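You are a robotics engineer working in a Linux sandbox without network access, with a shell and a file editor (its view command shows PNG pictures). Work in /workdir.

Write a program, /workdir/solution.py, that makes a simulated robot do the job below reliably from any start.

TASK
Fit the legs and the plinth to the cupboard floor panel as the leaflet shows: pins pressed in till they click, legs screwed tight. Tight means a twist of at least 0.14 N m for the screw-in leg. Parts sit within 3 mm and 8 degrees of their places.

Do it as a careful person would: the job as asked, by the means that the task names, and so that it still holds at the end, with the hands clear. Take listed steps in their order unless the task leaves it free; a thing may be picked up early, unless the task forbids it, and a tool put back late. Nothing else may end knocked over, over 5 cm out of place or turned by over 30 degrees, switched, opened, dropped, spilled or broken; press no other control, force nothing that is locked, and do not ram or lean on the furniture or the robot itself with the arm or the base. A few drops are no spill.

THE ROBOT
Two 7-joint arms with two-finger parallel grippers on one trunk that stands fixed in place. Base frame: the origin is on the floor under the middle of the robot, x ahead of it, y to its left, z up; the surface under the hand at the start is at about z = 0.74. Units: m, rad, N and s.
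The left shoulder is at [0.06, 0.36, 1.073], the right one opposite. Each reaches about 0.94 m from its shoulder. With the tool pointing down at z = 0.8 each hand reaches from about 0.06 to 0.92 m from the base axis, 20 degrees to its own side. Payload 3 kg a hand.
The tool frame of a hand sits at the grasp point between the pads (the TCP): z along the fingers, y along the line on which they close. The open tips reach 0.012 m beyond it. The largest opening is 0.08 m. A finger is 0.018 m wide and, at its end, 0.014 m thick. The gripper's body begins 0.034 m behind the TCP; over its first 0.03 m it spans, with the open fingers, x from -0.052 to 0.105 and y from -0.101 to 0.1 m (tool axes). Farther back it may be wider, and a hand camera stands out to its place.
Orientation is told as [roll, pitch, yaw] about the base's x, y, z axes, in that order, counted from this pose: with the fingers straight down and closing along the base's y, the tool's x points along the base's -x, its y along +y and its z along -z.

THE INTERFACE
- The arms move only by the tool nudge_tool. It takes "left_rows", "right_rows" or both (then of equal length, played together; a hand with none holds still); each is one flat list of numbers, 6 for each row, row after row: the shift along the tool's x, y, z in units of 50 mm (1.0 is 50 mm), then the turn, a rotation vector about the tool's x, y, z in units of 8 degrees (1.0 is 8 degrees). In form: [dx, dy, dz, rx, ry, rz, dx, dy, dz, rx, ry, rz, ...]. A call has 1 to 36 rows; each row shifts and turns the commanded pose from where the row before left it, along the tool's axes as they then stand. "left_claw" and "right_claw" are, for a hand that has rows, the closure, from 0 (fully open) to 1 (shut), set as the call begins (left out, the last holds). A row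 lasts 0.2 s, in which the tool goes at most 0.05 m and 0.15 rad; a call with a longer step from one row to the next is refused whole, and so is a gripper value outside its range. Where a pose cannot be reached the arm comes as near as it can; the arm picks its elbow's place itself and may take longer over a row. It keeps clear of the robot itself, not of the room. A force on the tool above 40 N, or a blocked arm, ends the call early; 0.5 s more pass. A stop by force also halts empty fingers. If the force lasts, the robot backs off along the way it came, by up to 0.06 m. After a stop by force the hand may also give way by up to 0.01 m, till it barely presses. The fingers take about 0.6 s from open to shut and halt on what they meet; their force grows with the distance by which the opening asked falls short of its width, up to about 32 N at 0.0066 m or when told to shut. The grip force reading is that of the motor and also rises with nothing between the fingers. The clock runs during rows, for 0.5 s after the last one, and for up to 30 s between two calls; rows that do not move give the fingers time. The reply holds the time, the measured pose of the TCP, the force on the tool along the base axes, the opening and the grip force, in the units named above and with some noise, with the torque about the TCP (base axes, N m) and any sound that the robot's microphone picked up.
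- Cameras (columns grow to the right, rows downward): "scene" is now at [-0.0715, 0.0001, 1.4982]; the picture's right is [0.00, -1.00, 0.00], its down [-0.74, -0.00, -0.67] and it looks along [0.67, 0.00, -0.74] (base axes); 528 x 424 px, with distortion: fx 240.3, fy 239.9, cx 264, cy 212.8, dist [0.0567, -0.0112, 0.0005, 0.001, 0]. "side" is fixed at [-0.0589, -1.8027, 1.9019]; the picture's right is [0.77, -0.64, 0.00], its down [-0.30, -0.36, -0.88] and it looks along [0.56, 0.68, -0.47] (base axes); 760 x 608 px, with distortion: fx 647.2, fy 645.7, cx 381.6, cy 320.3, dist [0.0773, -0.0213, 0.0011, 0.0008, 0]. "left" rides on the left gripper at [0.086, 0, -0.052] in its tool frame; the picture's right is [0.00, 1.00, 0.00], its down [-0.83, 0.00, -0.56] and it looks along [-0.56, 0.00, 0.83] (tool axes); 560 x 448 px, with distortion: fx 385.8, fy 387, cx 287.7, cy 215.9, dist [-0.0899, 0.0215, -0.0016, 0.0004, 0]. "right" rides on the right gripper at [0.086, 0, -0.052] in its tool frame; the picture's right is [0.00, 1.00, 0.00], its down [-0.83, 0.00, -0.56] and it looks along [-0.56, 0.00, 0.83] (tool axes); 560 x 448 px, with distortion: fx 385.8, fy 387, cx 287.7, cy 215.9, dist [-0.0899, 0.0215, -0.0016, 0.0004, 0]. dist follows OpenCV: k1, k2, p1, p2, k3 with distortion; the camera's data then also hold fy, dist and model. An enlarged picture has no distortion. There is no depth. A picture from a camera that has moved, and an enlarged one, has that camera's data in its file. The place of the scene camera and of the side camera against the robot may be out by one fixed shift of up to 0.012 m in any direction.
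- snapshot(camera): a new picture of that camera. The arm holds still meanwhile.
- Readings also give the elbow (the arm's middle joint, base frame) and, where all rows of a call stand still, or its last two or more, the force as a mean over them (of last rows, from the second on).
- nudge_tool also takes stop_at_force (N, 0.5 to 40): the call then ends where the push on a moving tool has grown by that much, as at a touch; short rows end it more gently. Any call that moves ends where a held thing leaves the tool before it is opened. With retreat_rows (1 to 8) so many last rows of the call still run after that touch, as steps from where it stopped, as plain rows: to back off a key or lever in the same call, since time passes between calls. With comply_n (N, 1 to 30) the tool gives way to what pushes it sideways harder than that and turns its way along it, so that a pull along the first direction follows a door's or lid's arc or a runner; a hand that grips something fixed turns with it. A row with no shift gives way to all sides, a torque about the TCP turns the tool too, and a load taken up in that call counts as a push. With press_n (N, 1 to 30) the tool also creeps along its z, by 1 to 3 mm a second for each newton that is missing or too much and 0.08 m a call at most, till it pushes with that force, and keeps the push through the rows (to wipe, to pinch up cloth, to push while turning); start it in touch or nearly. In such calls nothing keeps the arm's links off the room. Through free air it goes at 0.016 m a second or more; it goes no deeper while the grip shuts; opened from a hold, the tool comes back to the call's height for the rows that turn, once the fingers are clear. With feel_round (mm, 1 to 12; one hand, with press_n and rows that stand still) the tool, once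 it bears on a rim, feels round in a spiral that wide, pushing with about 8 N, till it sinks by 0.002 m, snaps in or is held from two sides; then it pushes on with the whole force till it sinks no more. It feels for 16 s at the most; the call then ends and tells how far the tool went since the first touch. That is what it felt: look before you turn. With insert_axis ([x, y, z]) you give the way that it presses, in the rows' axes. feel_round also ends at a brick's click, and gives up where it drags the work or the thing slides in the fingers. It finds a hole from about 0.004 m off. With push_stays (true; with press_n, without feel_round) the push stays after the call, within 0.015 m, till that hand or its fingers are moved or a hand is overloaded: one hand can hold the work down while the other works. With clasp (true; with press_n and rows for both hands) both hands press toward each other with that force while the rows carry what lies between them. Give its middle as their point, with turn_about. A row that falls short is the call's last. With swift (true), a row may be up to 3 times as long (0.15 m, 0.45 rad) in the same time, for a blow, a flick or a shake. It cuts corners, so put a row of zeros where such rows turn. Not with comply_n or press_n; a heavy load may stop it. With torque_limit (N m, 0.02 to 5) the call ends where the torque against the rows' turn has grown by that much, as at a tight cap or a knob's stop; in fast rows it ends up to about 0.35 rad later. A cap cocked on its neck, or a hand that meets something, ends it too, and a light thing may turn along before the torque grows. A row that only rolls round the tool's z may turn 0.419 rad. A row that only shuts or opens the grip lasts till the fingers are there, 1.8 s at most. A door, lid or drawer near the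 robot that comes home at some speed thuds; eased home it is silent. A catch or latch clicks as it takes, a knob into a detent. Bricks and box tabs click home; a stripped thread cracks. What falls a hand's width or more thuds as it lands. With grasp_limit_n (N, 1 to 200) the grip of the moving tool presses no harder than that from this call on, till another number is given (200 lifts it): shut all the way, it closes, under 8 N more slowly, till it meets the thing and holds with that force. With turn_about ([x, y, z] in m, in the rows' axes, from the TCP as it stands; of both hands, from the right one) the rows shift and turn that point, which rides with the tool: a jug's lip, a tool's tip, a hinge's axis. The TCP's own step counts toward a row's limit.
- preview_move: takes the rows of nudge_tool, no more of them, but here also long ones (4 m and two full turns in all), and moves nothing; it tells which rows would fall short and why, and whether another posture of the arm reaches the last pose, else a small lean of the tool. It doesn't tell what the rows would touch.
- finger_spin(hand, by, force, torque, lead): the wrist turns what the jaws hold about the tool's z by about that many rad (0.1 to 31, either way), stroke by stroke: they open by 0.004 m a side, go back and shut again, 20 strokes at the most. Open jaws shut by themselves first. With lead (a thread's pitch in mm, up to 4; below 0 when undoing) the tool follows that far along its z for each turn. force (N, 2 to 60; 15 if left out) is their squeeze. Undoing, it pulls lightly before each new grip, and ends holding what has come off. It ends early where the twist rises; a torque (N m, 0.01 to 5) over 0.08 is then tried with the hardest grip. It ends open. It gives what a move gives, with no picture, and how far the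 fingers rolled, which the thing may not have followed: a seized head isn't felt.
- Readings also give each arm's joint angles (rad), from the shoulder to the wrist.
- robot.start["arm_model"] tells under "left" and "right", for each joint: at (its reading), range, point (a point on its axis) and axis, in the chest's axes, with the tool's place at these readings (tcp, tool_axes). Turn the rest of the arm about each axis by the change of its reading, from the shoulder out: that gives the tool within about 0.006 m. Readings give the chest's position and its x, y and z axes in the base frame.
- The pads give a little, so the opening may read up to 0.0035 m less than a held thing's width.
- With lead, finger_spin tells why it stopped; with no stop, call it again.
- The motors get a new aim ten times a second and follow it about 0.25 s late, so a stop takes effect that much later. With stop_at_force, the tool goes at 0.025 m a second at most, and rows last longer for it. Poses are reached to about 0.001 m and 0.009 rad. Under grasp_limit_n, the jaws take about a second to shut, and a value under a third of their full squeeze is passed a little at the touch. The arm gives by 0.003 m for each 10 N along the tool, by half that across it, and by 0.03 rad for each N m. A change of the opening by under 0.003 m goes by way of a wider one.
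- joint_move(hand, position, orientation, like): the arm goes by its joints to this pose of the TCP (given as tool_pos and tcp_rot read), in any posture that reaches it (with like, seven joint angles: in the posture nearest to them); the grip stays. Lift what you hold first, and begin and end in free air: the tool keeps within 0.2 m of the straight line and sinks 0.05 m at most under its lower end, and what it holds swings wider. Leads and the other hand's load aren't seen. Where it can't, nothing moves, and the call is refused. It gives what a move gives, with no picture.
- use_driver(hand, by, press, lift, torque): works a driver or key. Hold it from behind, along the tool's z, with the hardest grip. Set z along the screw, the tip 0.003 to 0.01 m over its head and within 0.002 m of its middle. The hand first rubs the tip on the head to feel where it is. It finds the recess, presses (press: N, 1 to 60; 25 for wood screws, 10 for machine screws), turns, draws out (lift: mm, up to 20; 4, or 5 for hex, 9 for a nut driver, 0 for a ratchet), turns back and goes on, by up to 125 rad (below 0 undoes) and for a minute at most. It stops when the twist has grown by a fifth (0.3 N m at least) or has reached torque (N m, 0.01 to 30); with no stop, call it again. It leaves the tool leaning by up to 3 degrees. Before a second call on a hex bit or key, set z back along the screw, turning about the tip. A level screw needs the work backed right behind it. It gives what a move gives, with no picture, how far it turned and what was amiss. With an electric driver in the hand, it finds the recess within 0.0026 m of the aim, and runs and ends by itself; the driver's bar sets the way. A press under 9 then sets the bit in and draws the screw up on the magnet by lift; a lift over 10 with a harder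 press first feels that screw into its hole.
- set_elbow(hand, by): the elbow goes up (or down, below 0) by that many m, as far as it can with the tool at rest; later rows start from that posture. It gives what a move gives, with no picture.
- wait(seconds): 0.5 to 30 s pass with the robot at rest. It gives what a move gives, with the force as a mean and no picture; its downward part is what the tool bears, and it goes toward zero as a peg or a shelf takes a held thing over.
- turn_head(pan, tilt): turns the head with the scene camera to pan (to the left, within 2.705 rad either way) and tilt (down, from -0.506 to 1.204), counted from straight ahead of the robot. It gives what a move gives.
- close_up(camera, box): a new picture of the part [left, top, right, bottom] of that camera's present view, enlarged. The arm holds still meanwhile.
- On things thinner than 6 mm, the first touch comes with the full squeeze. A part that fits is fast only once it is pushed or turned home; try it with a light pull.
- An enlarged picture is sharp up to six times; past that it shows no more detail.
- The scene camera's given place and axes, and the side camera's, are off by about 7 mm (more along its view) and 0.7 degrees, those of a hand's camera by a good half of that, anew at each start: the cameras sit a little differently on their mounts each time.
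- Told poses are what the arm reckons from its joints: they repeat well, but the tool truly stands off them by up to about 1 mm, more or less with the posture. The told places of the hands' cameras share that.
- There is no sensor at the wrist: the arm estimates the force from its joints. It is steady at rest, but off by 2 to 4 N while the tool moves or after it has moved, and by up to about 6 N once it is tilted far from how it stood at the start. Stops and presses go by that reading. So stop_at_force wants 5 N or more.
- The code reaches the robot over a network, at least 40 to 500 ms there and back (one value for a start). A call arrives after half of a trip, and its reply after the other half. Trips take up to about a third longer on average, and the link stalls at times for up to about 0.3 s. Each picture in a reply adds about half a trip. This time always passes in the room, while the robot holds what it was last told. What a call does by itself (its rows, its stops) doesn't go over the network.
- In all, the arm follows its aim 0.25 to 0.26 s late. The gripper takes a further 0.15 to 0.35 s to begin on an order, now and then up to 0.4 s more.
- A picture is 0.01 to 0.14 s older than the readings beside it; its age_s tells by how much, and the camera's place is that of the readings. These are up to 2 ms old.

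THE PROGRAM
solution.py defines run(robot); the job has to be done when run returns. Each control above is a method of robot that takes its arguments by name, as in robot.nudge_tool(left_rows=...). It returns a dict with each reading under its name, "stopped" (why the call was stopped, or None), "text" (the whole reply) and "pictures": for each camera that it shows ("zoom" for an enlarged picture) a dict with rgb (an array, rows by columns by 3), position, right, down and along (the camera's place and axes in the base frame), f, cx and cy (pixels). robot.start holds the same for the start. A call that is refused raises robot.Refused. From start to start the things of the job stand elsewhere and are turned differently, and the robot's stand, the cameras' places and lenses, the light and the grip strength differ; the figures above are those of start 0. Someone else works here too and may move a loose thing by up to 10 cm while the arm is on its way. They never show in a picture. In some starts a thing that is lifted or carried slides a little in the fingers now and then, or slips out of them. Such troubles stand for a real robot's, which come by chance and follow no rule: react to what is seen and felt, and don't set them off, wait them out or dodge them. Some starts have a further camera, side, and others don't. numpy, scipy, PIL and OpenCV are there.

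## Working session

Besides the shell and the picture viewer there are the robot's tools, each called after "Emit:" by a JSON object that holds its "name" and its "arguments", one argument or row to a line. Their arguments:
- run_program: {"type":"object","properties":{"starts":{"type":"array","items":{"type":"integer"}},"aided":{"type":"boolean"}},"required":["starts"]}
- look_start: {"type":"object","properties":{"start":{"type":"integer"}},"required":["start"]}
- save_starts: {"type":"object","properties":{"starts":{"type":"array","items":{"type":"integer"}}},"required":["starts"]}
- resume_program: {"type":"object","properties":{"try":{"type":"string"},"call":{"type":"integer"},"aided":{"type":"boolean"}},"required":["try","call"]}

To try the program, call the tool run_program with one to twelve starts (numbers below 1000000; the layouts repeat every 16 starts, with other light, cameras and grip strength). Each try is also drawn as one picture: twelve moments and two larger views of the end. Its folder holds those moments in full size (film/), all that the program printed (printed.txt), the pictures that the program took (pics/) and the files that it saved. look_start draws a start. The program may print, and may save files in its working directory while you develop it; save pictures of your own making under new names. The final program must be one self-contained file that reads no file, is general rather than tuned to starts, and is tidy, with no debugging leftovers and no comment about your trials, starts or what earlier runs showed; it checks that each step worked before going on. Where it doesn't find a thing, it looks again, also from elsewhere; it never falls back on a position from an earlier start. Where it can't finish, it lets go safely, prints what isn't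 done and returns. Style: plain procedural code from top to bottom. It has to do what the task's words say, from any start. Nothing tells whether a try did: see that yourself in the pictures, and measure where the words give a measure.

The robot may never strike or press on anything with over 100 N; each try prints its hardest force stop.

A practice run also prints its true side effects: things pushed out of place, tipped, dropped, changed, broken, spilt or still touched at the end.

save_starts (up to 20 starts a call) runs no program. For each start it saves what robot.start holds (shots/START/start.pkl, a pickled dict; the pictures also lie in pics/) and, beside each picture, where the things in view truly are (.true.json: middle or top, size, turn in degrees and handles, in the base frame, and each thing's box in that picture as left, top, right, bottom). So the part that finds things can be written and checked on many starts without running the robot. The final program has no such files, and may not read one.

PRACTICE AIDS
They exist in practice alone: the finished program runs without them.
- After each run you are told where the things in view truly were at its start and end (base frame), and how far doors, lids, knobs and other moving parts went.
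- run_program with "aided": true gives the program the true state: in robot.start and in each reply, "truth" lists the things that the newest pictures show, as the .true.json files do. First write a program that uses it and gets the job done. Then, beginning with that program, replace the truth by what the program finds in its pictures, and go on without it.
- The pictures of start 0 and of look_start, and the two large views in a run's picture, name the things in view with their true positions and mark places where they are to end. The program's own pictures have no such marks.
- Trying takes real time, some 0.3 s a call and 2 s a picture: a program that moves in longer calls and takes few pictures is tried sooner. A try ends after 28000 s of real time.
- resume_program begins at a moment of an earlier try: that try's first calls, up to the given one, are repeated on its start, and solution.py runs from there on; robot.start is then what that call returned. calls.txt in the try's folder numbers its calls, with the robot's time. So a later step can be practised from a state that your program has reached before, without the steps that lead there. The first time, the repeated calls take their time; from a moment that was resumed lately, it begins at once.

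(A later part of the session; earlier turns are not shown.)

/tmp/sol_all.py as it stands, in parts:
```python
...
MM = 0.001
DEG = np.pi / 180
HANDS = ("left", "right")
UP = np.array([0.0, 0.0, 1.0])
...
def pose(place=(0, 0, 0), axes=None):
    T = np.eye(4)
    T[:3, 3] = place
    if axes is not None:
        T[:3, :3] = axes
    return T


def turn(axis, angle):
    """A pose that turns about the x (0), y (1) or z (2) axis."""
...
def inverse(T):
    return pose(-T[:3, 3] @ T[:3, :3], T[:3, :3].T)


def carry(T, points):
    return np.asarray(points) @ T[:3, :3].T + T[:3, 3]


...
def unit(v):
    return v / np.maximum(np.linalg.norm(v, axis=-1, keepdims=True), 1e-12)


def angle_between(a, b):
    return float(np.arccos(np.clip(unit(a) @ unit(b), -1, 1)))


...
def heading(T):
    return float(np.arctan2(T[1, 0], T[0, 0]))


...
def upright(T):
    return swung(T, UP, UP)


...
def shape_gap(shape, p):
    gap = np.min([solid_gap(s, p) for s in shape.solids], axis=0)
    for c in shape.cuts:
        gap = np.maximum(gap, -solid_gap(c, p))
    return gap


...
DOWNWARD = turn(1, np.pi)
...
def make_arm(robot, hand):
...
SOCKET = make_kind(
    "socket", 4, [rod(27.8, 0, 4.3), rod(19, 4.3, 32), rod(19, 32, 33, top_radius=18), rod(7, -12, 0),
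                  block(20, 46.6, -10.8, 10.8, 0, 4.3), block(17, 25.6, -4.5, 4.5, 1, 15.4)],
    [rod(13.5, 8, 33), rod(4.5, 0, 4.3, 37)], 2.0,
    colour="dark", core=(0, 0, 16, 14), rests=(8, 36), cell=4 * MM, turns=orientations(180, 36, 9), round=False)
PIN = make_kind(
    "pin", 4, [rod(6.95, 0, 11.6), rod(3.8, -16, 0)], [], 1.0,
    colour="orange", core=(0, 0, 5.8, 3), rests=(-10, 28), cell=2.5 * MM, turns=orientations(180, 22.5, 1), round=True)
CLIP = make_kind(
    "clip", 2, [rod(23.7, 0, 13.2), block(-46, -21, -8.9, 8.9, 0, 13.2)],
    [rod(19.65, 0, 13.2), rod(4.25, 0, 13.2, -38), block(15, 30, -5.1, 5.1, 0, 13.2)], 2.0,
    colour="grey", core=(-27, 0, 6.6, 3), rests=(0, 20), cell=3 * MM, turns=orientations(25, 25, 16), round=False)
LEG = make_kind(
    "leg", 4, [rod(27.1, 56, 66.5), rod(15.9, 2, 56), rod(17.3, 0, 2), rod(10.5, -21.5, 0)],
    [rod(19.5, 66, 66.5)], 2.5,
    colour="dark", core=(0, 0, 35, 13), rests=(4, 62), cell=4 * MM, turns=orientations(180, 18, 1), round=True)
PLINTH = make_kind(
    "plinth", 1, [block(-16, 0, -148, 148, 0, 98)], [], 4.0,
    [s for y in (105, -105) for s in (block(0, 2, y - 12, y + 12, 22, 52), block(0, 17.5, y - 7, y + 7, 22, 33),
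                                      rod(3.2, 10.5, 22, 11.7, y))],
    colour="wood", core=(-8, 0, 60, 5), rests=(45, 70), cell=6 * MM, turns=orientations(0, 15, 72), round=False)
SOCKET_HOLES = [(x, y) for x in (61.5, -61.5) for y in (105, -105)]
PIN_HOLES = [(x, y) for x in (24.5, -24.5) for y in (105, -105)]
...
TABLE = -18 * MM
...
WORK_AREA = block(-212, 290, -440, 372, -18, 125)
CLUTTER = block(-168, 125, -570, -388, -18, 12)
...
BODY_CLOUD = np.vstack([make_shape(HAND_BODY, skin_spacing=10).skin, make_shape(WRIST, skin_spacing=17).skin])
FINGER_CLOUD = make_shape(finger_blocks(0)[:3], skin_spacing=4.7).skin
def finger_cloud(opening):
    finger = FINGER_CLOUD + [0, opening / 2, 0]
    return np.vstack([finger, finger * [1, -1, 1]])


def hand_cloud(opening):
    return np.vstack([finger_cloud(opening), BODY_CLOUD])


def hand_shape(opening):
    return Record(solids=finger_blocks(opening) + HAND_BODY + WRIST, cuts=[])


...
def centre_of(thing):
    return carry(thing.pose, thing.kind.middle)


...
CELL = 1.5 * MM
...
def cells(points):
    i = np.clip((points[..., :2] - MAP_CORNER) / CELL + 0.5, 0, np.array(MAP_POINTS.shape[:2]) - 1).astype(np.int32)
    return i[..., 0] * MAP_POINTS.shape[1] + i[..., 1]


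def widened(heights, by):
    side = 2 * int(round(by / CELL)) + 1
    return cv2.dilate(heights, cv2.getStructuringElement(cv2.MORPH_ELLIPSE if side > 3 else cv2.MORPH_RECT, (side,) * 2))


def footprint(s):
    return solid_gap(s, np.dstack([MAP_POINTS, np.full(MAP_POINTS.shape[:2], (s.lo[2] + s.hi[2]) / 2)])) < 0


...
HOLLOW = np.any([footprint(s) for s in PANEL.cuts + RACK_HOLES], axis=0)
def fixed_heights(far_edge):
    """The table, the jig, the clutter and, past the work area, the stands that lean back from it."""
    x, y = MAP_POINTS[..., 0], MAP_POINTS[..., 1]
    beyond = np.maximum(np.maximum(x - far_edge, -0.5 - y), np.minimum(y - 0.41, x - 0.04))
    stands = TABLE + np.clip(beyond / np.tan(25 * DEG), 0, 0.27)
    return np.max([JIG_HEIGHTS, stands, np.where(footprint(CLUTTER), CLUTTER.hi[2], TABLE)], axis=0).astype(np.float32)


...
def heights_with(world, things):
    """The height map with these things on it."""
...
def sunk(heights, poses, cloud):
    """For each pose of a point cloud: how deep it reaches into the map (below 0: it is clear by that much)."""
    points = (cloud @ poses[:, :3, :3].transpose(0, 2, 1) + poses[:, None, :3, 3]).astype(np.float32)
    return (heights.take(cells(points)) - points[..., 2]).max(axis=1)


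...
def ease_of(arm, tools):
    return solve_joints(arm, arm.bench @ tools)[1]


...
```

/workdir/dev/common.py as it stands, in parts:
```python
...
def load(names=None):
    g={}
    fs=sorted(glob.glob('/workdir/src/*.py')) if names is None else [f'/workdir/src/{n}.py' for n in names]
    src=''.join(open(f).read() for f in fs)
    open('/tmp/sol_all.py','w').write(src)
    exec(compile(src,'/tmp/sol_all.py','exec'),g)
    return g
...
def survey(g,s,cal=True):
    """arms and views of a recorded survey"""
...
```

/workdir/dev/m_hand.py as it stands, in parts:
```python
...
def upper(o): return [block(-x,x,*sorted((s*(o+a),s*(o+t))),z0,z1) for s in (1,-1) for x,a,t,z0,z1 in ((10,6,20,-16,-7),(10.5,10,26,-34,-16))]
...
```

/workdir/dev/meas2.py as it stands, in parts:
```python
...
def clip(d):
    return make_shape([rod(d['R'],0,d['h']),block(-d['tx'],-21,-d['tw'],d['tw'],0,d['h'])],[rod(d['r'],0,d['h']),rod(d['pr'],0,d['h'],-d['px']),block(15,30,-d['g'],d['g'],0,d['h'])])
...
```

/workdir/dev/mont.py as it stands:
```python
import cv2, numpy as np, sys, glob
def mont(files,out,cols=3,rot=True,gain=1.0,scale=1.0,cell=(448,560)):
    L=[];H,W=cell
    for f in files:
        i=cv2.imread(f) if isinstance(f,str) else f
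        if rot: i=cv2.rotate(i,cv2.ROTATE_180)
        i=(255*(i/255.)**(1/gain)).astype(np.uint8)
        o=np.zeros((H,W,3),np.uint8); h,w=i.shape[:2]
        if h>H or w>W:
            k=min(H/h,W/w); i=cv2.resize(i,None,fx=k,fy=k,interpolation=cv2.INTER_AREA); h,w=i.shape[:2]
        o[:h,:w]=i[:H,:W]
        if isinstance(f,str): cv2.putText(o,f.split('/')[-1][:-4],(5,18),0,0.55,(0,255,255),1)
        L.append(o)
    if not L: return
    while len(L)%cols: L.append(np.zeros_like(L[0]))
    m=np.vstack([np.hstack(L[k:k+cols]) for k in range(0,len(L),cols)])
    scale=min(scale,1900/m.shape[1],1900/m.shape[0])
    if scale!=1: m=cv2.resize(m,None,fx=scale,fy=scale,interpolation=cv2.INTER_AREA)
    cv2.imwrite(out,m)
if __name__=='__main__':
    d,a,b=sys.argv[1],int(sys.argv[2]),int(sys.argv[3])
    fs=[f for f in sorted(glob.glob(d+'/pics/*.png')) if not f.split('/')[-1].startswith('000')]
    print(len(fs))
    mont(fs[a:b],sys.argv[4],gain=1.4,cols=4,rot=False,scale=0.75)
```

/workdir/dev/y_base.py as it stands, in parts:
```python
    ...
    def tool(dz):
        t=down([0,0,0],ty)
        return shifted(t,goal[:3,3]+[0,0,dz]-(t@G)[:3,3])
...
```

```bash
cd /workdir/runs; cut -c1-420 010_start3/out.txt | head -70; ls 010_start3/pics | head -20; grep -h -i "spin\|twist" 00[2-7]*/printed.txt | cut -c1-500 | head -12
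```

```text
pre [-17.807 218.155  -1.02    9.58    0.947 102.796] 0.89 [-0.045  0.071 -0.006 -0.964  0.742  1.237] 0.88
go err [ 0.3 -0.2  0.1] l [-17.5 217.8  25.1] F [1.0, -0.1, 0.7] o 0.055 0.1 t 8.5 
stay l [-17.3 217.5  26.9] F [-1.6, 1.2, 4.3] o 0.0374 23.0 t 10.4 
held: was [ 0.8 -0.5 27.9] now [ 1.7  0.1 26.8] turn [71. 10. 16.] 0.72
go err [ 1.  -0.1  2.8] l [ 62.7 104.2  45.7] F [-1.1, 1.8, 4.7] o 0.0374 22.8 t 19.3 
go err [ 2.  -0.4 21.2] l [ 63.7 103.9  44.1] F [1.7, -0.8, 0.5] o 0.0374 22.7 t 20.6 ["stopped in row 3 (left hand): the force on the tool changed by as much as was asked; the commanded pose now lies on the row's line, as far along as the tool got"]
socket over goal [-3.094  0.635 17.209]
go err [ 7.8 -1.6 21.1] l [ 69.5 102.7  40. ] F [-3.1, 4.7, 32.8] o 0.0374 23.3 t 22.5 
socket over goal [-10.482   2.273  13.211]
go err [ 3.2 -0.7  6. ] l [ 64.9 103.6  41.5] F [1.9, 0.0, 7.9] o 0.0374 22.8 t 23.3 
go err [ 3.1 -0.8  3.8] l [ 64.8 103.5  42.5] F [-0.4, -0.4, 8.0] o 0.0374 23.2 t 24.1 
go err [ 2.3 -0.5  1.8] l [ 64.  103.8  43.8] F [0.4, -0.4, 2.2] o 0.0374 22.9 t 24.9 
stay l [ 64.  103.8  43.7] F [1.3, -0.5, 3.5] o 0.0566 0.1 t 26.1 
go err [-1.  -0.  -0.6] l [ 60.7 104.3 111.4] F [1.2, -0.4, -0.6] o 0.0566 0.1 t 27.2 
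placed [  0.138   0.111   1.51    8.142   3.182 -26.605] 0.8539752530892576
   truth [([0.693, 0.085, 0.769], 89.0, 0)]
pre [-125.969  218.322   -0.869    9.364    0.279  -88.034] 0.86 [0.059 0.051 0.053 0.062 0.349 0.592] 0.86
go err [ 2.5  0.4 -6.9] l [-123.4  218.5   18.3] F [-0.4, 0.9, 0.9] o 0.055 0.1 t 37.0 
stay l [-123.4  218.5   18.2] F [0.1, -0.9, -0.2] o 0.0451 22.9 t 38.9 
held: was [-0.1 -3.2 18.9] now [ 1.4 -3.9 18.6] turn [67.  4. -1.] 0.73
go err [ 3.2 -0.3  2.4] l [-54.9 104.8  37.2] F [2.1, 4.4, 17.8] o 0.0451 23.3 t 43.6 
go err [ 3.9  1.  20.1] l [-54.2 106.1  34.9] F [0.9, 0.1, -0.2] o 0.0451 22.4 t 44.8 ["stopped in row 3 (left hand): the force on the tool changed by as much as was asked; the commanded pose now lies on the row's line, as far along as the tool got"]
socket over goal [ 3.572  0.886 16.192]
go err [ 7.5 -0.8 19.6] l [-50.6 104.3  30.4] F [1.4, 4.3, 34.5] o 0.0451 23.0 t 46.8 
socket over goal [ 6.413 -1.159 11.873]
go err [4.7 0.7 4.6] l [-53.4 105.8  32.9] F [1.4, 0.9, 5.9] o 0.0451 23.2 t 47.5 
go err [3.6 0.3 3.3] l [-54.5 105.4  33.8] F [0.5, 0.9, 3.9] o 0.0451 23.1 t 48.3 
stay l [-54.2 105.4  33.8] F [0.4, 1.5, -1.6] o 0.0563 0.1 t 49.9 
go err [5.5 1.8 1.1] l [-52.6 106.9 101.6] F [0.8, 0.7, -1.9] o 0.0563 0.1 t 50.9 
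placed [  0.165   0.556   1.445  10.441   1.966 -25.782] 0.8637356167350814
   truth [([0.589, 0.084, 0.769], -91.0, 0)]
pre [  92.069 -175.48    -0.77     0.717  -22.409    3.125] 0.97 [ 0.64   0.056 -1.421 -0.215 -2.145 43.957] 0.96
go err [0.1 0.5 4.2] r [  92.6 -175.    13. ] F [-4.3, -1.1, 9.4] o 0.0346 0.0 t 61.2 
stay r [  93.4 -173.6   13.6] F [-0.1, 1.9, 8.0] o 0.0125 22.8 t 62.5 
held: was [ 0.8 -1.9 15.8] now [-0.4  0.3 15.6] turn [-0.  2.  0.] 0.85
go err [0.3 0.5 0.4] r [ 25.6 105.2  41.4] F [-1.2, 0.6, 0.9] o 0.0125 23.1 t 68.2 
go err [ 0.4  0.6 10.6] r [ 25.7 105.3  28.6] F [0.6, 0.6, -2.9] o 0.0125 22.6 t 70.0 ["stopped in row 5 (right hand): the force on the tool changed by as much as was asked; the commanded pose now lies on the row's line, as far along as the tool got"]
pin over goal [0.458 0.644 8.559]
stay r [ 25.  104.5  23.1] F [1.1, 0.7, -1.1] o 0.0128 22.8 t 80.8 ['the right tool went since the first touch: [-0.0011, -0.0008, -0.0033]', 'stopped in row 3 (right hand): it sank and bears again, or is held from two sides; the commanded pose is now the measured one']
pin over goal [-0.104  0.045  3.054]
stay r [ 26.7 105.3  18.1] F [-3.8, -2.9, 18.2] o 0.0128 22.6 t 81.9 ['heard: snap']
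pin over goal [ 1.668  0.831 -2.045]
   truth [([0.667, 0.085, 0.761], 74.0, 4)]
go err [  1.7   0.8 -13.9] r [ 26.7 105.3  18.1] F [4.4, 3.1, 3.2] o 0.0128 22.5 t 82.8 
stay r [ 26.6 105.2  17.9] F [0.4, 0.8, 0.6] o 0.0317 0.1 t 84.5 
go err [  0.   -0.4 -16.3] r [ 25.  104.1  65.6] F [0.3, 0.7, 0.6] o 0.0317 0.1 t 85.4 
   truth [([0.666, 0.085, 0.761], 74.0, 2)]
ease (array([[0.258, 0.229, 0.092, 2.259, 1.611, 1.069, 0.705]]), array([0.658])) (array([[ 0.397,  0.213,  0.092,  2.19 ,  1.508,  0.859, -2.248]]), array([0.727]))
go err [-0.1 -0.3  0.7] r [-100.1  -15.5  217.2] F [-1.4, 3.9, 0.5] o 0.0077 0.1 t 98.0 
go err [7.  3.3 1.4] l [-93.   65.6 257.4] F [2.5, 3.2, -2.2] o 0.0323 0.0 t 102.4 
go err [5.6 2.9 2.3] l [-94.4  13.3 228.3] F [3.8, 4.7, -1.9] o 0.0323 0.0 t 104.4 
go err [6.9 3.3 1.9] l [-93.1  65.6 257.9] F [3.4, 1.9, -2.8] o 0.0323 0.0 t 105.8 
ease (array([[0.333, 0.171, 0.096, 2.247, 1.391, 0.845, 0.929]]), array([0.67])) (array([[ 0.397,  0.213,  0.092,  2.19 ,  1.508,  0.859, -2.248]]), array([0.727]))
go err [-0.5 -0.5 -0. ] r [-100.5  -15.   217.9] F [0.1, 3.0, 0.9] o 0.0077 0.0 t 106.9 
go err [6.8 3.5 1.8] l [-93.2  65.8 257.8] F [3.0, 3.7, -3.4] o 0.0323 0.2 t 107.7 
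go err [5.9 2.6 2.2] l [-94.1  13.  228.2] F [2.3, 2.5, -2.3] o 0.0323 0.3 t 109.5 
go err [7.3 3.2 2.2] l [-92.7  65.5 258.2] F [4.3, 3.0, -3.4] o 0.0323 0.3 t 110.7 
ease (array([[0.4  , 0.146, 0.099, 2.233, 1.055, 0.69 , 1.246]]), array([0.684])) (array([[ 0.397,  0.213,  0.092,  2.19 ,  1.508,  0.859, -2.248]]), array([0.727]))
go err [-0.1 -0.3  0.7] r [-100.1  -13.7  219.8] F [-0.6, 1.8, 1.4] o 0.0077 0.1 t 111.7 
go err [7.2 3.2 2.1] l [-92.8  65.5 258.1] F [1.9, 4.2, -0.4] o 0.0323 0.0 t 112.5 
go err [5.8 3.2 2.1] l [-94.2  13.6 228.1] F [2.3, 4.0, -0.4] o 0.0323 0.1 t 114.3 
go err [7.3 3.5 1.3] l [-92.7  65.8 257.3] F [4.1, 2.2, -1.6] o 0.0323 0.1 t 115.5 
(array([[ 0.285,  1.296,  0.093,  0.55 , -0.09 ,  1.407, -3.339]]), array([-1.]))
go err [-6.7 -6.4  1.1] r [185.3 -98.8 184.6] F [-0.2, 0.2, 0.9] o 0.08 0.0 t 130.2 ['right hand out of reach, approached as far as the arm can: row 27 (row 27: the arm is stretched; short by 0.009 m and 0.052 rad)']
go err [-7.  -5.8  1.2] r [185.  -98.2 134.7] F [0.0, 0.1, 2.2] o 0.08 0.0 t 131.4 
(array([[ 0.261,  1.277,  0.094,  0.55 , -0.091,  1.39 , -2.661]]), array([-1.]))
go err [-8.1 -5.7  0.7] r [ 187.  -115.2  184.2] F [1.3, -0.2, -0.4] o 0.08 0.0 t 133.1 
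go err [-8.1 -6.1  1.9] r [ 187.  -115.6  135.4] F [-0.7, -0.4, -0.1] o 0.08 0.0 t 134.9 
000_left.json
000_left.png
000_right.json
000_right.png
000_scene.json
000_scene.png
000_side.json
000_side.png
005_zoom.json
005_zoom.png
007_zoom.json
007_zoom.png
012_zoom.json
012_zoom.png
024_zoom.json
024_zoom.png
029_zoom.json
029_zoom.png
031_zoom.json
031_zoom.png
spin right [529.2  84.  859.6] [-0.019, -0.017, 1.064] F [-0.7, -0.2, -0.9] M [0.01, -0.19, 0.12] o 0.0692 0.1 {'stopped': None, 'time': 172.9, 'fingers rolled': 12.008, 'strokes': 6}
spin right [527.6  84.6 858. ] [-0.037, -0.014, 1.344] F [-0.2, 0.8, -0.6] M [-0.06, 0.0, -0.02] o 0.0699 0.1 {'stopped': 'the twist at the wrist rose to the torque asked for', 'time': 211.6, 'fingers rolled': 6.72, 'strokes': 5}
spin 0.15 right [530.9  84.7 853.6] [0.0, 0.002, 0.414] F [0.6, -0.2, -0.8] M [-0.09, 0.02, 0.1] o 0.0699 0.0 {'stopped': 'the twist at the wrist rose to the torque asked for', 'time': 230.9, 'fingers rolled': 0.052, 'strokes': 2}
    TEXT ['fingers rolled: 0.052', 'strokes: 2', 'stopped: the twist at the wrist rose to the torque asked for']
spin 0.2 right [530.1  85.4 852.6] [-0.004, 0.0, 0.429] F [0.1, -0.1, -1.2] M [0.06, 0.11, 0.19] o 0.0699 0.1 {'stopped': 'the twist at the wrist rose to the torque asked for', 'time': 244.8, 'fingers rolled': 0.052, 'strokes': 2}
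    TEXT ['fingers rolled: 0.052', 'strokes: 2', 'stopped: the twist at the wrist rose to the torque asked for']
spin 0.3 right [531.2  85.  853.2] [-0.007, -0.007, 0.41] F [-0.4, -0.4, -0.9] M [-0.26, 0.11, 0.08] o 0.0697 0.0 {'stopped': 'the twist at the wrist rose to the torque asked for', 'time': 258.8, 'fingers rolled': 0.035, 'strokes': 2}
    TEXT ['fingers rolled: 0.035', 'strokes: 2', 'stopped: the twist at the wrist rose to the torque asked for']
spin 0.4 right [529.9  84.6 853.8] [0.003, -0.002, 0.349] F [0.0, -0.1, -0.1] M [-0.07, 0.07, 0.22] o 0.0702 0.0 {'stopped': 'the twist at the wrist rose to the torque asked for', 'time': 272.9, 'fingers rolled': 0.035, 'strokes': 2}
    TEXT ['fingers rolled: 0.035', 'strokes: 2', 'stopped: the twist at the wrist rose to the torque asked for']
spin 0.6 right [530.9  84.9 853.8] [0.0, -0.007, 0.302] F [0.0, -1.8, -1.6] M [0.14, 0.0, -0.03] o 0.0692 0.0 {'stopped': 'the twist at the wrist rose to the torque asked for', 'time': 287.4, 'fingers rolled': 0.052, 'strokes': 2}
    TEXT ['fingers rolled: 0.052', 'strokes: 2', 'stopped: the twist at the wrist rose to the torque asked for']
```

```bash
cd /workdir; cat > src/k_plan.py <<'E'
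# ---------------------------------------------------------------- grasps, and the choice of the next move

AZIMUTHS = np.arange(36) * 10 * DEG
SLACK = 7 * MM
STANDOFF = 45 * MM
MIRROR = np.array([1, -1, 1])


def back(by):
    return pose([0, 0, -by])


def holds(kind, tool, width):
    """Whether both pads, and nothing else of the hand, meet the part, and the hand can get there."""
    skin = carry(inverse(tool), kind.skin)
    skin = skin[np.linalg.norm(skin, axis=1) < 0.12]
    pinched = skin[(abs(skin[:, 0]) < 8 * MM) & (abs(skin[:, 2] - 1.5 * MM) < 8.5 * MM), 1]
    if len(pinched) < 4 or min(pinched.max(), -pinched.min()) < width / 2 - 1.2 * MM:
        return False
    skin = skin[::3]
    return shape_gap(hand_shape(width), skin).min() > -0.8 * MM and \
        shape_gap(hand_shape(width + SLACK), np.vstack([skin + UP * k * 8 * MM for k in range(4)])).min() > 1.5 * MM


def make_grasps(kind, grips):
    """A table of grasps, in rows of 36 azimuths, as poses of the tool in the part's frame.

    A grip names a point and a width (mm), tilts about the closing line (degrees), insets (mm, the first is the best),
    a cost, and up to which tilt the part can be fitted from it. The plinth may also be tipped as the fingers close.
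    """
    rows = []
    for point, width, tilts, insets, cost, fitting in grips:
        for tilt in tilts:
            for rank, inset in enumerate(insets):
                tools = [pose(np.array(point) * MM) @ turn(2, a) @ turn(1, tilt * DEG) @ DOWNWARD @ back(inset * MM)
                         for a in AZIMUTHS]
                valid = np.resize([holds(kind, T, width * MM) for T in (tools[:1] if kind.round else tools)], 36)
                askew = min(abs(tilt) % 90, -abs(tilt) % 90) / (45 if kind is PLINTH else 20)
                unseen = 0.3 * (np.cos(AZIMUTHS - np.pi * (kind is SOCKET)) < 0.3) * (kind in (SOCKET, CLIP))
                for tip in (0, -8, 8, -15, 15) if kind is PLINTH else (0,):
                    edge = pose([-16 * MM * (tip < 0), 0, 0])
                    costs = np.where(valid, cost + askew + 0.5 * rank + unseen + abs(tip) / 5, np.inf)
                    rows += [(T, edge @ turn(1, tip * DEG) @ inverse(edge) @ T, width * MM,
                              width * MM + SLACK + abs(tip) * 3.6 * MM, c, abs(tilt) <= fitting)
                             for T, c in zip(tools, costs) if valid.any()]
    names = ("tool", "approach", "width", "opening", "cost", "fits")
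    return Record(**{name: np.array(column) for name, column in zip(names, zip(*rows))})


def grasp_tables():
    around, near = range(-165, 181, 15), range(-45, 46, 15)
    return {kind.name: make_grasps(kind, grips) for kind, grips in (
        (SOCKET, [((0, 0, 26), 38, range(-90, 91, 15), (2, 7), 0, 30), ((0, 0, 2), 55.6, range(120, 241, 30), (4,), 1, -1)]),
        (PIN, [((0, 0, 5.8), 13.9, around, (7, 9), 0, 30), ((0, 0, -10.5), 7.6, around, (3, 6.5), 0.5, -1)]),
        (CLIP, [((0, 0, 6.6), 47.4, near, (7.5,), 0, 30), ((-36, 0, 6.6), 17.8, near, (7.5,), 1, 30),
                ((-11.4, 0, 6.6), 69.2, near, (7.5,), 1.5, -1)]),
        (LEG, [((0, 0, 61.3), 54.2, range(-90, 91, 15), (0.7, 5), 0, 0), ((0, 0, 22), 31.8, (-105, -90, 90, 105), (2,), 0.5, -1),
               ((0, 0, -11), 21, range(120, 241, 15), (2,), 1, -1)]),
        (PLINTH, [((-8, 0, 82), 16, range(-40, 41, 10), (0,), 0, 40)]))}


def make_room(world, without):
    """Height maps for planning, with a bit for the owner of each cell: first all that is fixed, then each loose part."""
    others = [t for t in world.things if t is not without]
    loose, bare = [t for t in others if not t.fitted], Record(ground=np.full_like(world.ground, TABLE))
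    layers = np.array([widened(heights_with(world, [t for t in others if t.fitted]), CELL)]
                      + [widened(heights_with(bare, [t]), 2 * CELL) for t in loose])
    heights = layers.max(axis=0)
    return Record(loose=loose, fixed=layers[0], heights=heights, roomy=widened(heights, 3 * CELL),
                  owner=(1 << layers.argmax(axis=0)).astype(np.int32))


def crowding(room, points):
    """For each cloud of points: a cost for its closeness to other things, and the bits of the loose parts in its way."""
    index, level = cells(points), points[..., 2] - 1.2 * MM
    blockers = np.bitwise_or.reduce(room.owner.take(index) * (room.heights.take(index) > level), axis=1) >> 1
    cost = np.where((room.fixed.take(index) > level).any(axis=1), np.inf, (room.roomy.take(index) > level).any(axis=1))
    return cost, blockers


def hand_points(tools, openings):
    """The hand's surface at many poses, and a little way back from them."""
    tools = tools.astype(np.float32)
    parts = [(FINGER_CLOUD, 0.5), (FINGER_CLOUD * MIRROR, -0.5), (BODY_CLOUD, 0)]
    points = np.hstack([cloud.astype(np.float32) @ tools[:, :3, :3].transpose(0, 2, 1)
                        + (tools[:, :3, 3] + side * openings[:, None].astype(np.float32) * tools[:, :3, 1])[:, None]
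                        for cloud, side in parts])
    return np.hstack([points, points[:, ::3] - np.float32(STANDOFF) * tools[:, None, :3, 2]])


def pose_costs(world, room, tools, openings, wanted):
    """For each arm, what it costs to stand at each of the wanted tool poses; and the loose parts in the way."""
    costs, blockers = np.full((2, len(tools)), np.inf), np.zeros(len(tools), np.int32)
    lean = np.arccos(np.clip(-tools[:, 2, 2], -1, 1))
    chosen = np.flatnonzero(wanted & (lean < 62 * DEG))
    if len(chosen):
        cost, blockers[chosen] = crowding(room, hand_points(tools[chosen], openings[chosen]))
        chosen, cost = chosen[cost < np.inf], cost[cost < np.inf]
    for k, arm in enumerate(world.arms if len(chosen) else []):
        across = (2 * k - 1) * carry(arm.bench, tools[chosen, :3, 3])[:, 1]
        ease = ease_of(arm, tools[chosen])
        costs[k, chosen] = np.where((ease > 0) & (across < 0.27), cost + 0.7 * lean[chosen]
                                    + 4 * np.maximum(0.25 - ease, 0) + 3 * np.maximum(across + 0.1, 0), np.inf)
    return costs, blockers


def named(room, bits):
    return [t for k, t in enumerate(room.loose) if bits >> k & 1]


def clearing_cost(room, bits):
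    return sum((7 if t.kind is PLINTH else 5) * (bits >> k & 1) for k, t in enumerate(room.loose))


def goal_costs(world, room, kind, goal):
    """For each arm and grasp: the cost of fitting the part, the parts in the way, and the turn of a round part."""
    grasps = world.grasps[kind.name]
    costs, blockers = pose_costs(world, room, goal @ grasps.tool, grasps.width + SLACK, grasps.fits & (grasps.cost < np.inf))
    skin = carry(goal, kind.skin[::3])
    blockers = blockers | crowding(Record(**{**vars(room), "fixed": room.fixed - 1}), skin[None])[1]
    costs, used = costs + clearing_cost(room, blockers), np.tile(np.arange(len(blockers)), (2, 1))
    if kind.round:
        used = (costs.reshape(2, -1, 36).argmin(axis=2) + used[:, ::36]).repeat(36, axis=1)
    turns = (used - np.arange(len(blockers))) * 10 * DEG
    return Record(goal=goal, cost=np.take_along_axis(costs, used, axis=1), blockers=blockers[used], turn=turns)


def parkings(world, room, thing, attitude, spare):
    """Poses in which the part would rest in that attitude on a level spot, out of the way; the best first."""
    kind, level = thing.kind, np.where(HOLLOW, np.float32(-1), world.ground)
    level = np.where(footprint(WORK_AREA) & ~footprint(CLUTTER), level, np.float32(-1))
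    skin = carry(attitude, kind.skin - kind.middle * [1, 1, 0])
    foot = skin[(skin[:, 2] < skin[:, 2].min() + 1 * MM) & (np.linalg.norm(skin[:, :2], axis=1) < 70 * MM)]
    spots = np.stack(np.meshgrid(np.arange(-180, 250, 20), np.arange(-360, 350, 20), 0), -1).reshape(-1, 3) * MM
    spots[:, 2] = level.take(cells(spots)) - skin[:, 2].min()
    poses = np.tile([turn(2, yaw) for yaw in AZIMUTHS[::3]], (len(spots), 1, 1))
    poses[:, :3, 3] = spots.repeat(12, axis=0)
    skin, foot = skin[::len(skin) // 150 + 1], foot[::len(foot) // 30 + 1]
    poses = poses[(poses[:, 2, 3] > -0.1) & (sunk(widened(-level, 8 * MM), poses * [[1], [1], [-1], [1]], foot) < 0.5 * MM)]
    poses = poses[sunk(widened(room.heights, 8 * MM), poses, skin) < 0.5 * MM]
    points = skin[::4] @ poses[:, :3, :3].transpose(0, 2, 1) + poses[:, None, :3, 3]
    berth = np.where(points[..., 2].max(axis=1) > 48 * MM, 115 * MM, 50 * MM)

    def intrusion(place):
        return np.maximum(1 - np.linalg.norm(points[..., :2] - place[:2], axis=2).min(axis=1) / berth, 0)

    sacred = [np.array(at) * MM for at in SOCKET_HOLES + PIN_HOLES] + [centre_of(t) for t in spare]
    cost = (2 * np.linalg.norm(poses[:, :3, 3] - centre_of(thing), axis=1) + 30 * sum(intrusion(p) for p in sacred)
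            + sum(4 * intrusion(centre_of(t)) + 2 * (np.linalg.norm(poses[:, :2, 3] - centre_of(t)[:2], axis=1) < 80 * MM)
                  for t in room.loose)
            + 20 * np.maximum(carry(world.arms[0].bench, poses[:, :3, 3])[:, 0] - 0.73, 0))
    best = np.argsort(cost)[:360]
    return Record(poses=poses[best] @ attitude @ pose(-kind.middle * [1, 1, 0]), cost=cost[best])


def best_parking(world, room, spots, k, tool, width):
    """The cost and the pose of the best of the spots for that arm with that grasp."""
    if not len(spots.poses):
        return np.inf, None
    count = len(spots.poses)
    costs, blockers = pose_costs(world, room, spots.poses @ tool, np.full(count, width + SLACK), np.ones(count, bool))
    costs = np.where(blockers, np.inf, costs[k] + spots.cost)
    return costs.min(), spots.poses[costs.argmin()]


def hands_apart(first, first_width, second, second_width):
    """Whether one hand can take over from the other: the second comes in, shuts, and the first backs off."""
    between = [inverse(first @ back(a * MM)) @ second @ back(b * MM) for a, b in ((0, 0), (0, 12), (0, 35), (12, 0), (35, 0))]
    cloud = np.vstack([hand_cloud(second_width + 2 * SLACK), finger_cloud(second_width)])
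    return all(min(shape_gap(hand_shape(first_width + slack), carry(T, cloud)).min() for slack in (0, 2 * SLACK)) > 2.4 * MM
               for T in between)


def meeting_pose(world, room, left, right):
    """Where in the air the part is handed over, given the left and the right hand's grasps; or None."""
    across, down = unit(right[:3, 2] - left[:3, 2]), right[:3, 2] + left[:3, 2] + 0.01 * left[:3, 0]
    ahead = unit(np.cross(down, across))
    ways = [(height + 0.08 * (abs(roll) + abs(swing)), pose([-0.03, 0, height]) @ turn(0, swing) @ turn(1, roll)
             @ pose(axes=[ahead, across, np.cross(ahead, across)])) for height in (0.08, 0.13, 0.2)
            for roll in AZIMUTHS[::3] - np.pi for swing in (0, 0.4, -0.4)]
    poses = np.array([T for _, T in sorted(ways, key=lambda w: w[0])])
    good = np.ones(len(poses), bool)
    for arm, grasp in zip(world.arms, (left, right)):
        for tools in (poses @ grasp, poses @ grasp @ back(0.1)):
            good &= (ease_of(arm, tools) > 0.15) & (sunk(room.roomy, tools, hand_cloud(0.08)) < -15 * MM)
    return poses[good.argmax()] if good.any() else None


def cheapest(costs, count, per_row):
    """Arms and grasps with the lowest costs, no more than so many from one row of the table."""
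    chosen = []
    for k, n in zip(*np.unravel_index(np.argsort(costs, axis=None), costs.shape)):
        if costs[k, n] == np.inf or len(chosen) == count:
            break
        if sum(k == j and n // 36 == m // 36 for j, m in chosen) < per_row:
            chosen.append((k, n))
    return chosen


def settled(thing):
    """The part's pose for planning: a round part's frame is turned so that its y axis is level."""
    T = upright(thing.pose) if thing.pose[2, 2] > np.cos(2.5 * DEG) else thing.pose
    return T @ turn(2, np.arctan2(T[2, 1], T[2, 0]) if T[2, 2] < 0.9999 else -heading(T)) if thing.kind.round else T


def routes(world, thing, goals, spare, limit):
    """Ways, cheaper than the limit, that take the part to one of the goals or onto a spot from which it is easier."""
    kind, grasps, room, start = thing.kind, world.grasps[thing.kind.name], make_room(world, thing), settled(thing)
    picks, in_way = pose_costs(world, room, start @ grasps.approach, grasps.opening, grasps.cost < np.inf)
    picks = picks + grasps.cost + clearing_cost(room, in_way) + thing.doubts
    ends, found = [goal_costs(world, room, kind, goal) for goal in goals], []

    def offer(cost, k, n, target, goal=None, bits=0, meeting=None, second=None):
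        if cost < np.inf:
            found.append(Record(cost=cost, thing=thing, start=start, arm=world.arms[k], grasp=n, target=target, goal=goal,
                                meeting=meeting, second=second, blockers=named(room, in_way[n] | bits)))

    def worth(extra):
        return picks.min() + extra < min([limit] + [r.cost for r in found])

    for end in ends:
        for k, n in cheapest(picks + end.cost, 1, 1):
            offer(picks[k, n] + end.cost[k, n], k, n, end.goal @ turn(2, end.turn[k, n]), end.goal, end.blockers[k, n])
    rest_of_way = min([end.cost.min() for end in ends], default=0)
    again = 4 * thing.moves + rest_of_way
    if not worth(3 + rest_of_way):
        return found
    standing = parkings(world, room, thing, np.eye(4), spare)
    steep = -grasps.tool[:, 2, 2] > np.cos(62 * DEG)
    for k, n in cheapest(np.where(steep, picks - grasps.tool[:, 2, 2] * -1, np.inf), 6, 1):
        if worth(3 + again):
            cost, spot = best_parking(world, room, standing, k, grasps.tool[n], grasps.width[n])
            offer(picks[k, n] + 3 + again + cost, k, n, spot)
    for k, n in cheapest(picks, 12, 2) if start[2, 2] < 0.7 and kind is not PLINTH else []:
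        fitting = np.min([end.cost[1 - k] for end in ends], axis=0) if ends else np.where(grasps.fits, 0, np.inf)
        for _, m in cheapest((grasps.cost + fitting)[None], 110, 36)[::2] if worth(4 + rest_of_way) else []:
            if hands_apart(grasps.tool[n], grasps.width[n], grasps.tool[m], grasps.width[m]):
                meeting = meeting_pose(world, room, *(grasps.tool[[n, m]][::1 - 2 * k]))
                end = min(ends, key=lambda e: e.cost[1 - k, m], default=None)
                if meeting is not None and end:
                    offer(picks[k, n] + 4 + grasps.cost[m] + end.cost[1 - k, m], k, n, end.goal @ turn(2, end.turn[1 - k, m]),
                          end.goal, end.blockers[1 - k, m], meeting, m)
                elif meeting is not None:
                    cost, spot = best_parking(world, room, standing, 1 - k, grasps.tool[m], grasps.width[m])
                    offer(picks[k, n] + 4 + grasps.cost[m] + cost, k, n, spot, None, 0, meeting, m)
                break
    if start[2, 2] < 0.7 and worth(9 + again):
        lying = parkings(world, room, thing, pose(axes=start[:3, :3]), spare)
        for k, n in cheapest(picks, 4, 1):
            cost, spot = best_parking(world, room, lying, k, grasps.tool[n], grasps.width[n])
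            offer(picks[k, n] + 9 + again + cost, k, n, spot)
    return found


def next_route(world, things, goals, spare=()):
    """The cheapest move for one of these parts, or else the move that takes something out of its way."""
    best = None
    for thing in sorted(things, key=lambda t: -t.pose[2, 2]):
        best = min(routes(world, thing, goals, spare, best.cost if best else np.inf) + [best] * bool(best),
                   key=lambda r: r.cost, default=None)
    if best and best.blockers:
        spare = list(spare) + [best.thing]
        return next_route(world, [t for t in best.blockers if all(t is not s for s in spare)], [], spare)
    return best


GOALS = [(SOCKET, [pose([x * MM, y * MM, 0]) @ turn(2, np.pi * (x > 0)) for x, y in SOCKET_HOLES]),
         (PIN, [pose([x * MM, y * MM, 4.3 * MM]) for x, y in PIN_HOLES]),
         (CLIP, [pose([x * MM, y * MM, 4.4 * MM]) for x, y in SOCKET_HOLES if x < 0]),
         (LEG, [pose([x * MM, y * MM, 33 * MM]) for x, y in SOCKET_HOLES]),
         (PLINTH, [pose([-111.3 * MM, 0, 0])])]


E
cat > dev/t_plan.py <<'E'
from common import *
g=load();globals().update(g)
K={k.name:k for k in (SOCKET,PIN,CLIP,LEG,PLINTH)}
t0=time.time();GR=grasp_tables()
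if '-g' in sys.argv: print('tables %.1f'%(time.time()-t0),{k:(len(v.cost),int((v.cost<9).sum())) for k,v in GR.items()},len(BODY_CLOUD),len(FINGER_CLOUD))
def tl(T): return '%d'%round(angle_between(T[:3,2],UP)/DEG)
for s in [int(a) for a in sys.argv[1:] if a[0]!='-']:
    d=pickle.load(open(glob.glob(f'/workdir/runs/01[12]_start{s}/survey.pkl')[0],'rb'))
    arms=[make_arm(Record(start=d['start']),h) for h in HANDS];c=pickle.load(open('cals2.pkl','rb'))[s]
    for a in arms: vars(a).update(c[a.hand])
    th,edge=pickle.load(open(f'w/things{s}.pkl','rb'))
    world=Record(arms=arms,ground=fixed_heights(edge),grasps=GR,things=[Record(kind=K[n],pose=T,fitted=False,moves=0,doubts=0) for n,T,gr in th])
    t0=time.time();out=[]
    for kind,goals in GOALS:
        goals=list(goals);n=0
        while goals and n<12:
            n+=1;r=next_route(world,[t for t in world.things if t.kind is kind and not t.fitted],goals)
            if not r: out.append('STUCK %s'%kind.name);break
            t=r.thing;G=GR[t.kind.name];p=t.pose[:3,3]*1000
            lean=angle_between(-(r.start@G.approach[r.grasp])[:3,2],UP)/DEG;mis=angle_between(-G.tool[r.grasp][:3,2],UP)/DEG
            if r.cost>2.5 or r.goal is None or '-v' in sys.argv:
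                out.append('%s(%d,%d t%s)%s c%.1f lean%d mis%d w%d%s%s'%(t.kind.name,p[0],p[1],tl(t.pose),r.arm.hand[0].upper(),r.cost,lean,mis,G.width[r.grasp]*1000,' HAND' if r.meeting is not None else '',' PARK(%d,%d,%d t%s)'%(*(r.target[:3,3]*1000),tl(r.target)) if r.goal is None else ''))
            t.pose=r.target;t.moves+=1
            if r.goal is not None: t.fitted=True;goals=[x for x in goals if x is not r.goal]
    print(s,'%.0fs'%(time.time()-t0),'; '.join(out),flush=True)
E
cd dev; export OMP_NUM_THREADS=1 OPENBLAS_NUM_THREADS=1
(timeout 550 python t_plan.py -g 16 17 18 19 20 21 22 23 > /tmp/o1 2>&1 &) ; timeout 550 python t_plan.py 24 25 26 27 28 29 30 31 > /tmp/o2 2>&1; sleep 15; cat /tmp/o1 /tmp/o2
```

```text
tables 6.1 {'socket': (1116, 820), 'pin': (1944, 1944), 'clip': (756, 162), 'leg': (1080, 1080), 'plinth': (540, 30)} 2123 466
16 23s pin(244,33 t2)L c5.9 lean14 mis14 w13 PARK(100,200,-1 t0); pin(181,-179 t0)R c6.3 lean15 mis14 w13 PARK(100,-240,13 t0); leg(-131,-304 t0)R c3.9 lean0 mis0 w54 PARK(140,-360,3 t0); STUCK pin
17 24s socket(196,221 t0)L c10.2 lean0 mis0 w38 PARK(80,309,-5 t0); leg(40,-166 t1)R c3.7 lean0 mis0 w54 PARK(-180,-20,3 t0); pin(65,-103 t25)R c5.2 lean5 mis29 w13 PARK(60,-40,16 t0); pin(195,-222 t1)R c3.4 lean0 mis0 w13; plinth(154,0 t0)L c5.5 lean19 mis19 w16 PARK(-80,280,-2 t0); pin(204,17 t1)R c7.2 lean29 mis29 w13 PARK(80,-40,16 t0)
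18 20s pin(-178,-153 t1)R c7.1 lean29 mis29 w13 PARK(-60,-260,24 t0); plinth(154,0 t0)L c3.9 lean0 mis0 w16 PARK(-80,280,-2 t0); pin(110,0 t1)L c7.0 lean14 mis14 w13 PARK(80,40,16 t0)
19 21s pin(-171,-80 t0)R c9.1 lean59 mis59 w13 PARK(-100,-220,24 t0); plinth(154,0 t0)L c5.6 lean19 mis19 w16 PARK(-80,280,-2 t0); pin(203,-107 t2)R c5.5 lean14 mis14 w13 PARK(80,-220,13 t0); STUCK pin; STUCK clip
20 26s pin(-189,-194 t1)R c6.6 lean14 mis14 w13 PARK(-120,-40,16 t0); pin(-152,-365 t3)R c7.3 lean13 mis14 w13 PARK(80,-360,-1 t0); plinth(155,0 t0)R c4.6 lean0 mis0 w16 PARK(-80,240,-2 t0); pin(214,61 t1)R c5.9 lean15 mis14 w13 PARK(140,-20,-1 t0); STUCK pin; clip(200,346 t0)L c3.1 lean0 mis0 w47
21 16s leg(-69,-167 t40)R c4.6 lean40 mis0 w54 PARK(-180,20,3 t0); pin(12,-191 t1)R c3.2 lean0 mis0 w13; STUCK pin; plinth(219,21 t0)L c5.1 lean24 mis19 w16
22 25s leg(-45,-169 t75)R c5.7 lean14 mis90 w31 HAND PARK(-40,260,19 t0); pin(152,-182 t1)R c6.4 lean14 mis14 w13 PARK(100,-240,13 t0); plinth(154,0 t0)L c4.7 lean0 mis0 w16 PARK(-180,280,-17 t0); pin(224,-84 t1)L c5.5 lean15 mis14 w13 PARK(140,-20,-1 t0)
23 18s pin(224,-50 t4)R c3.1 lean4 mis0 w13; leg(-41,-217 t1)R c3.2 lean0 mis0 w54 PARK(20,-320,3 t0); leg(-131,-304 t0)R c4.1 lean0 mis0 w54 PARK(140,-360,3 t0)
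24 19s leg(-41,-217 t0)R c3.4 lean0 mis0 w54 PARK(100,-320,3 t0); pin(38,-159 t1)R c6.8 lean15 mis14 w13 PARK(80,-220,13 t0); clip(206,277 t1)L c3.1 lean0 mis0 w47 PARK(174,290,-17 t0)
25 30s leg(-150,-147 t0)R c3.7 lean0 mis0 w54 PARK(-80,-360,3 t0); leg(-76,-167 t75)L c6.8 lean15 mis59 w54 PARK(20,320,19 t0); pin(166,-215 t1)R c5.6 lean15 mis14 w13 PARK(80,-240,13 t0); pin(-196,-265 t2)R c5.6 lean14 mis14 w13 PARK(-60,-260,24 t0); STUCK clip
26 23s leg(56,-169 t1)R c3.7 lean0 mis0 w54 PARK(-160,-360,3 t0); pin(104,-345 t1)R c3.1 lean0 mis0 w13; pin(-22,-363 t2)R c6.3 lean14 mis14 w13 PARK(-80,-320,24 t0); plinth(154,0 t0)L c5.8 lean19 mis19 w16 PARK(-180,260,-17 t0); pin(255,-68 t1)R c13.1 lean45 mis44 w13 PARK(80,-40,16 t0); leg(-41,-217 t0)R c3.7 lean0 mis0 w54 PARK(-180,-20,3 t0)
27 15s plinth(186,100 t0)L c3.6 lean0 mis0 w16 PARK(-59,259,-2 t0)
28 28s pin(-149,4 t1)L c2.7 lean0 mis0 w13; pin(159,-260 t1)R c5.4 lean15 mis14 w13 PARK(40,-240,13 t0); STUCK pin; STUCK clip; leg(-131,-304 t1)R c3.1 lean0 mis0 w54 PARK(-140,-360,3 t0); leg(-140,-360 t0)R c7.0 lean0 mis0 w54 PARK(-140,-360,3 t0); leg(-140,-360 t0)R c11.0 lean0 mis0 w54 PARK(-140,-360,3 t0); leg(-140,-360 t0)R c15.0 lean0 mis0 w54 PARK(-140,-360,3 t0); leg(-140,-360 t0)R c19.0 lean0 mis0 w54 PARK(-140,-360,3 t0); leg(-140,-360 t0)R c23.0 lean0 mis0 w54 PARK(-140,-360,3 t0); leg(-140,-360 t0)R c27.0 lean0 mis0 w54 PARK(-140,-360,3 t0); leg(-140,-360 t0)R c31.0 lean0 mis0 w54 PARK(-140,-360,3 t0); leg(-140,-360 t0)R c35.0 lean0 mis0 w54 PARK(-140,-360,3 t0); plinth(154,0 t0)L c3.3 lean21 mis19 w16
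29 22s pin(-188,-155 t0)R c5.4 lean14 mis14 w13 PARK(-100,-40,16 t0); plinth(154,0 t0)R c4.6 lean0 mis0 w16 PARK(-40,240,-2 t0); pin(68,-161 t2)R c7.0 lean30 mis29 w13 PARK(120,-160,-1 t0); STUCK pin; STUCK clip
30 28s pin(-150,-90 t2)R c6.9 lean15 mis14 w13 PARK(-160,-80,-1 t0); pin(-160,-80 t0)L c2.9 lean0 mis0 w13; leg(-138,-170 t0)R c3.6 lean0 mis0 w54 PARK(-180,-20,3 t0); leg(-41,-218 t0)R c3.8 lean0 mis0 w54 PARK(160,-220,3 t0); pin(-70,-163 t2)R c2.6 lean0 mis0 w13; plinth(154,0 t0)L c4.9 lean0 mis0 w16 PARK(-180,260,-17 t0); pin(209,-80 t1)R c5.5 lean15 mis14 w13 PARK(140,-140,-1 t0)
31 20s socket(-134,173 t3)R c2.9 lean13 mis14 w38; leg(20,-171 t1)R c3.2 lean0 mis0 w54 PARK(100,-240,19 t0); pin(-81,-158 t0)R c5.7 lean14 mis14 w13 PARK(-120,-120,16 t0); STUCK pin
```

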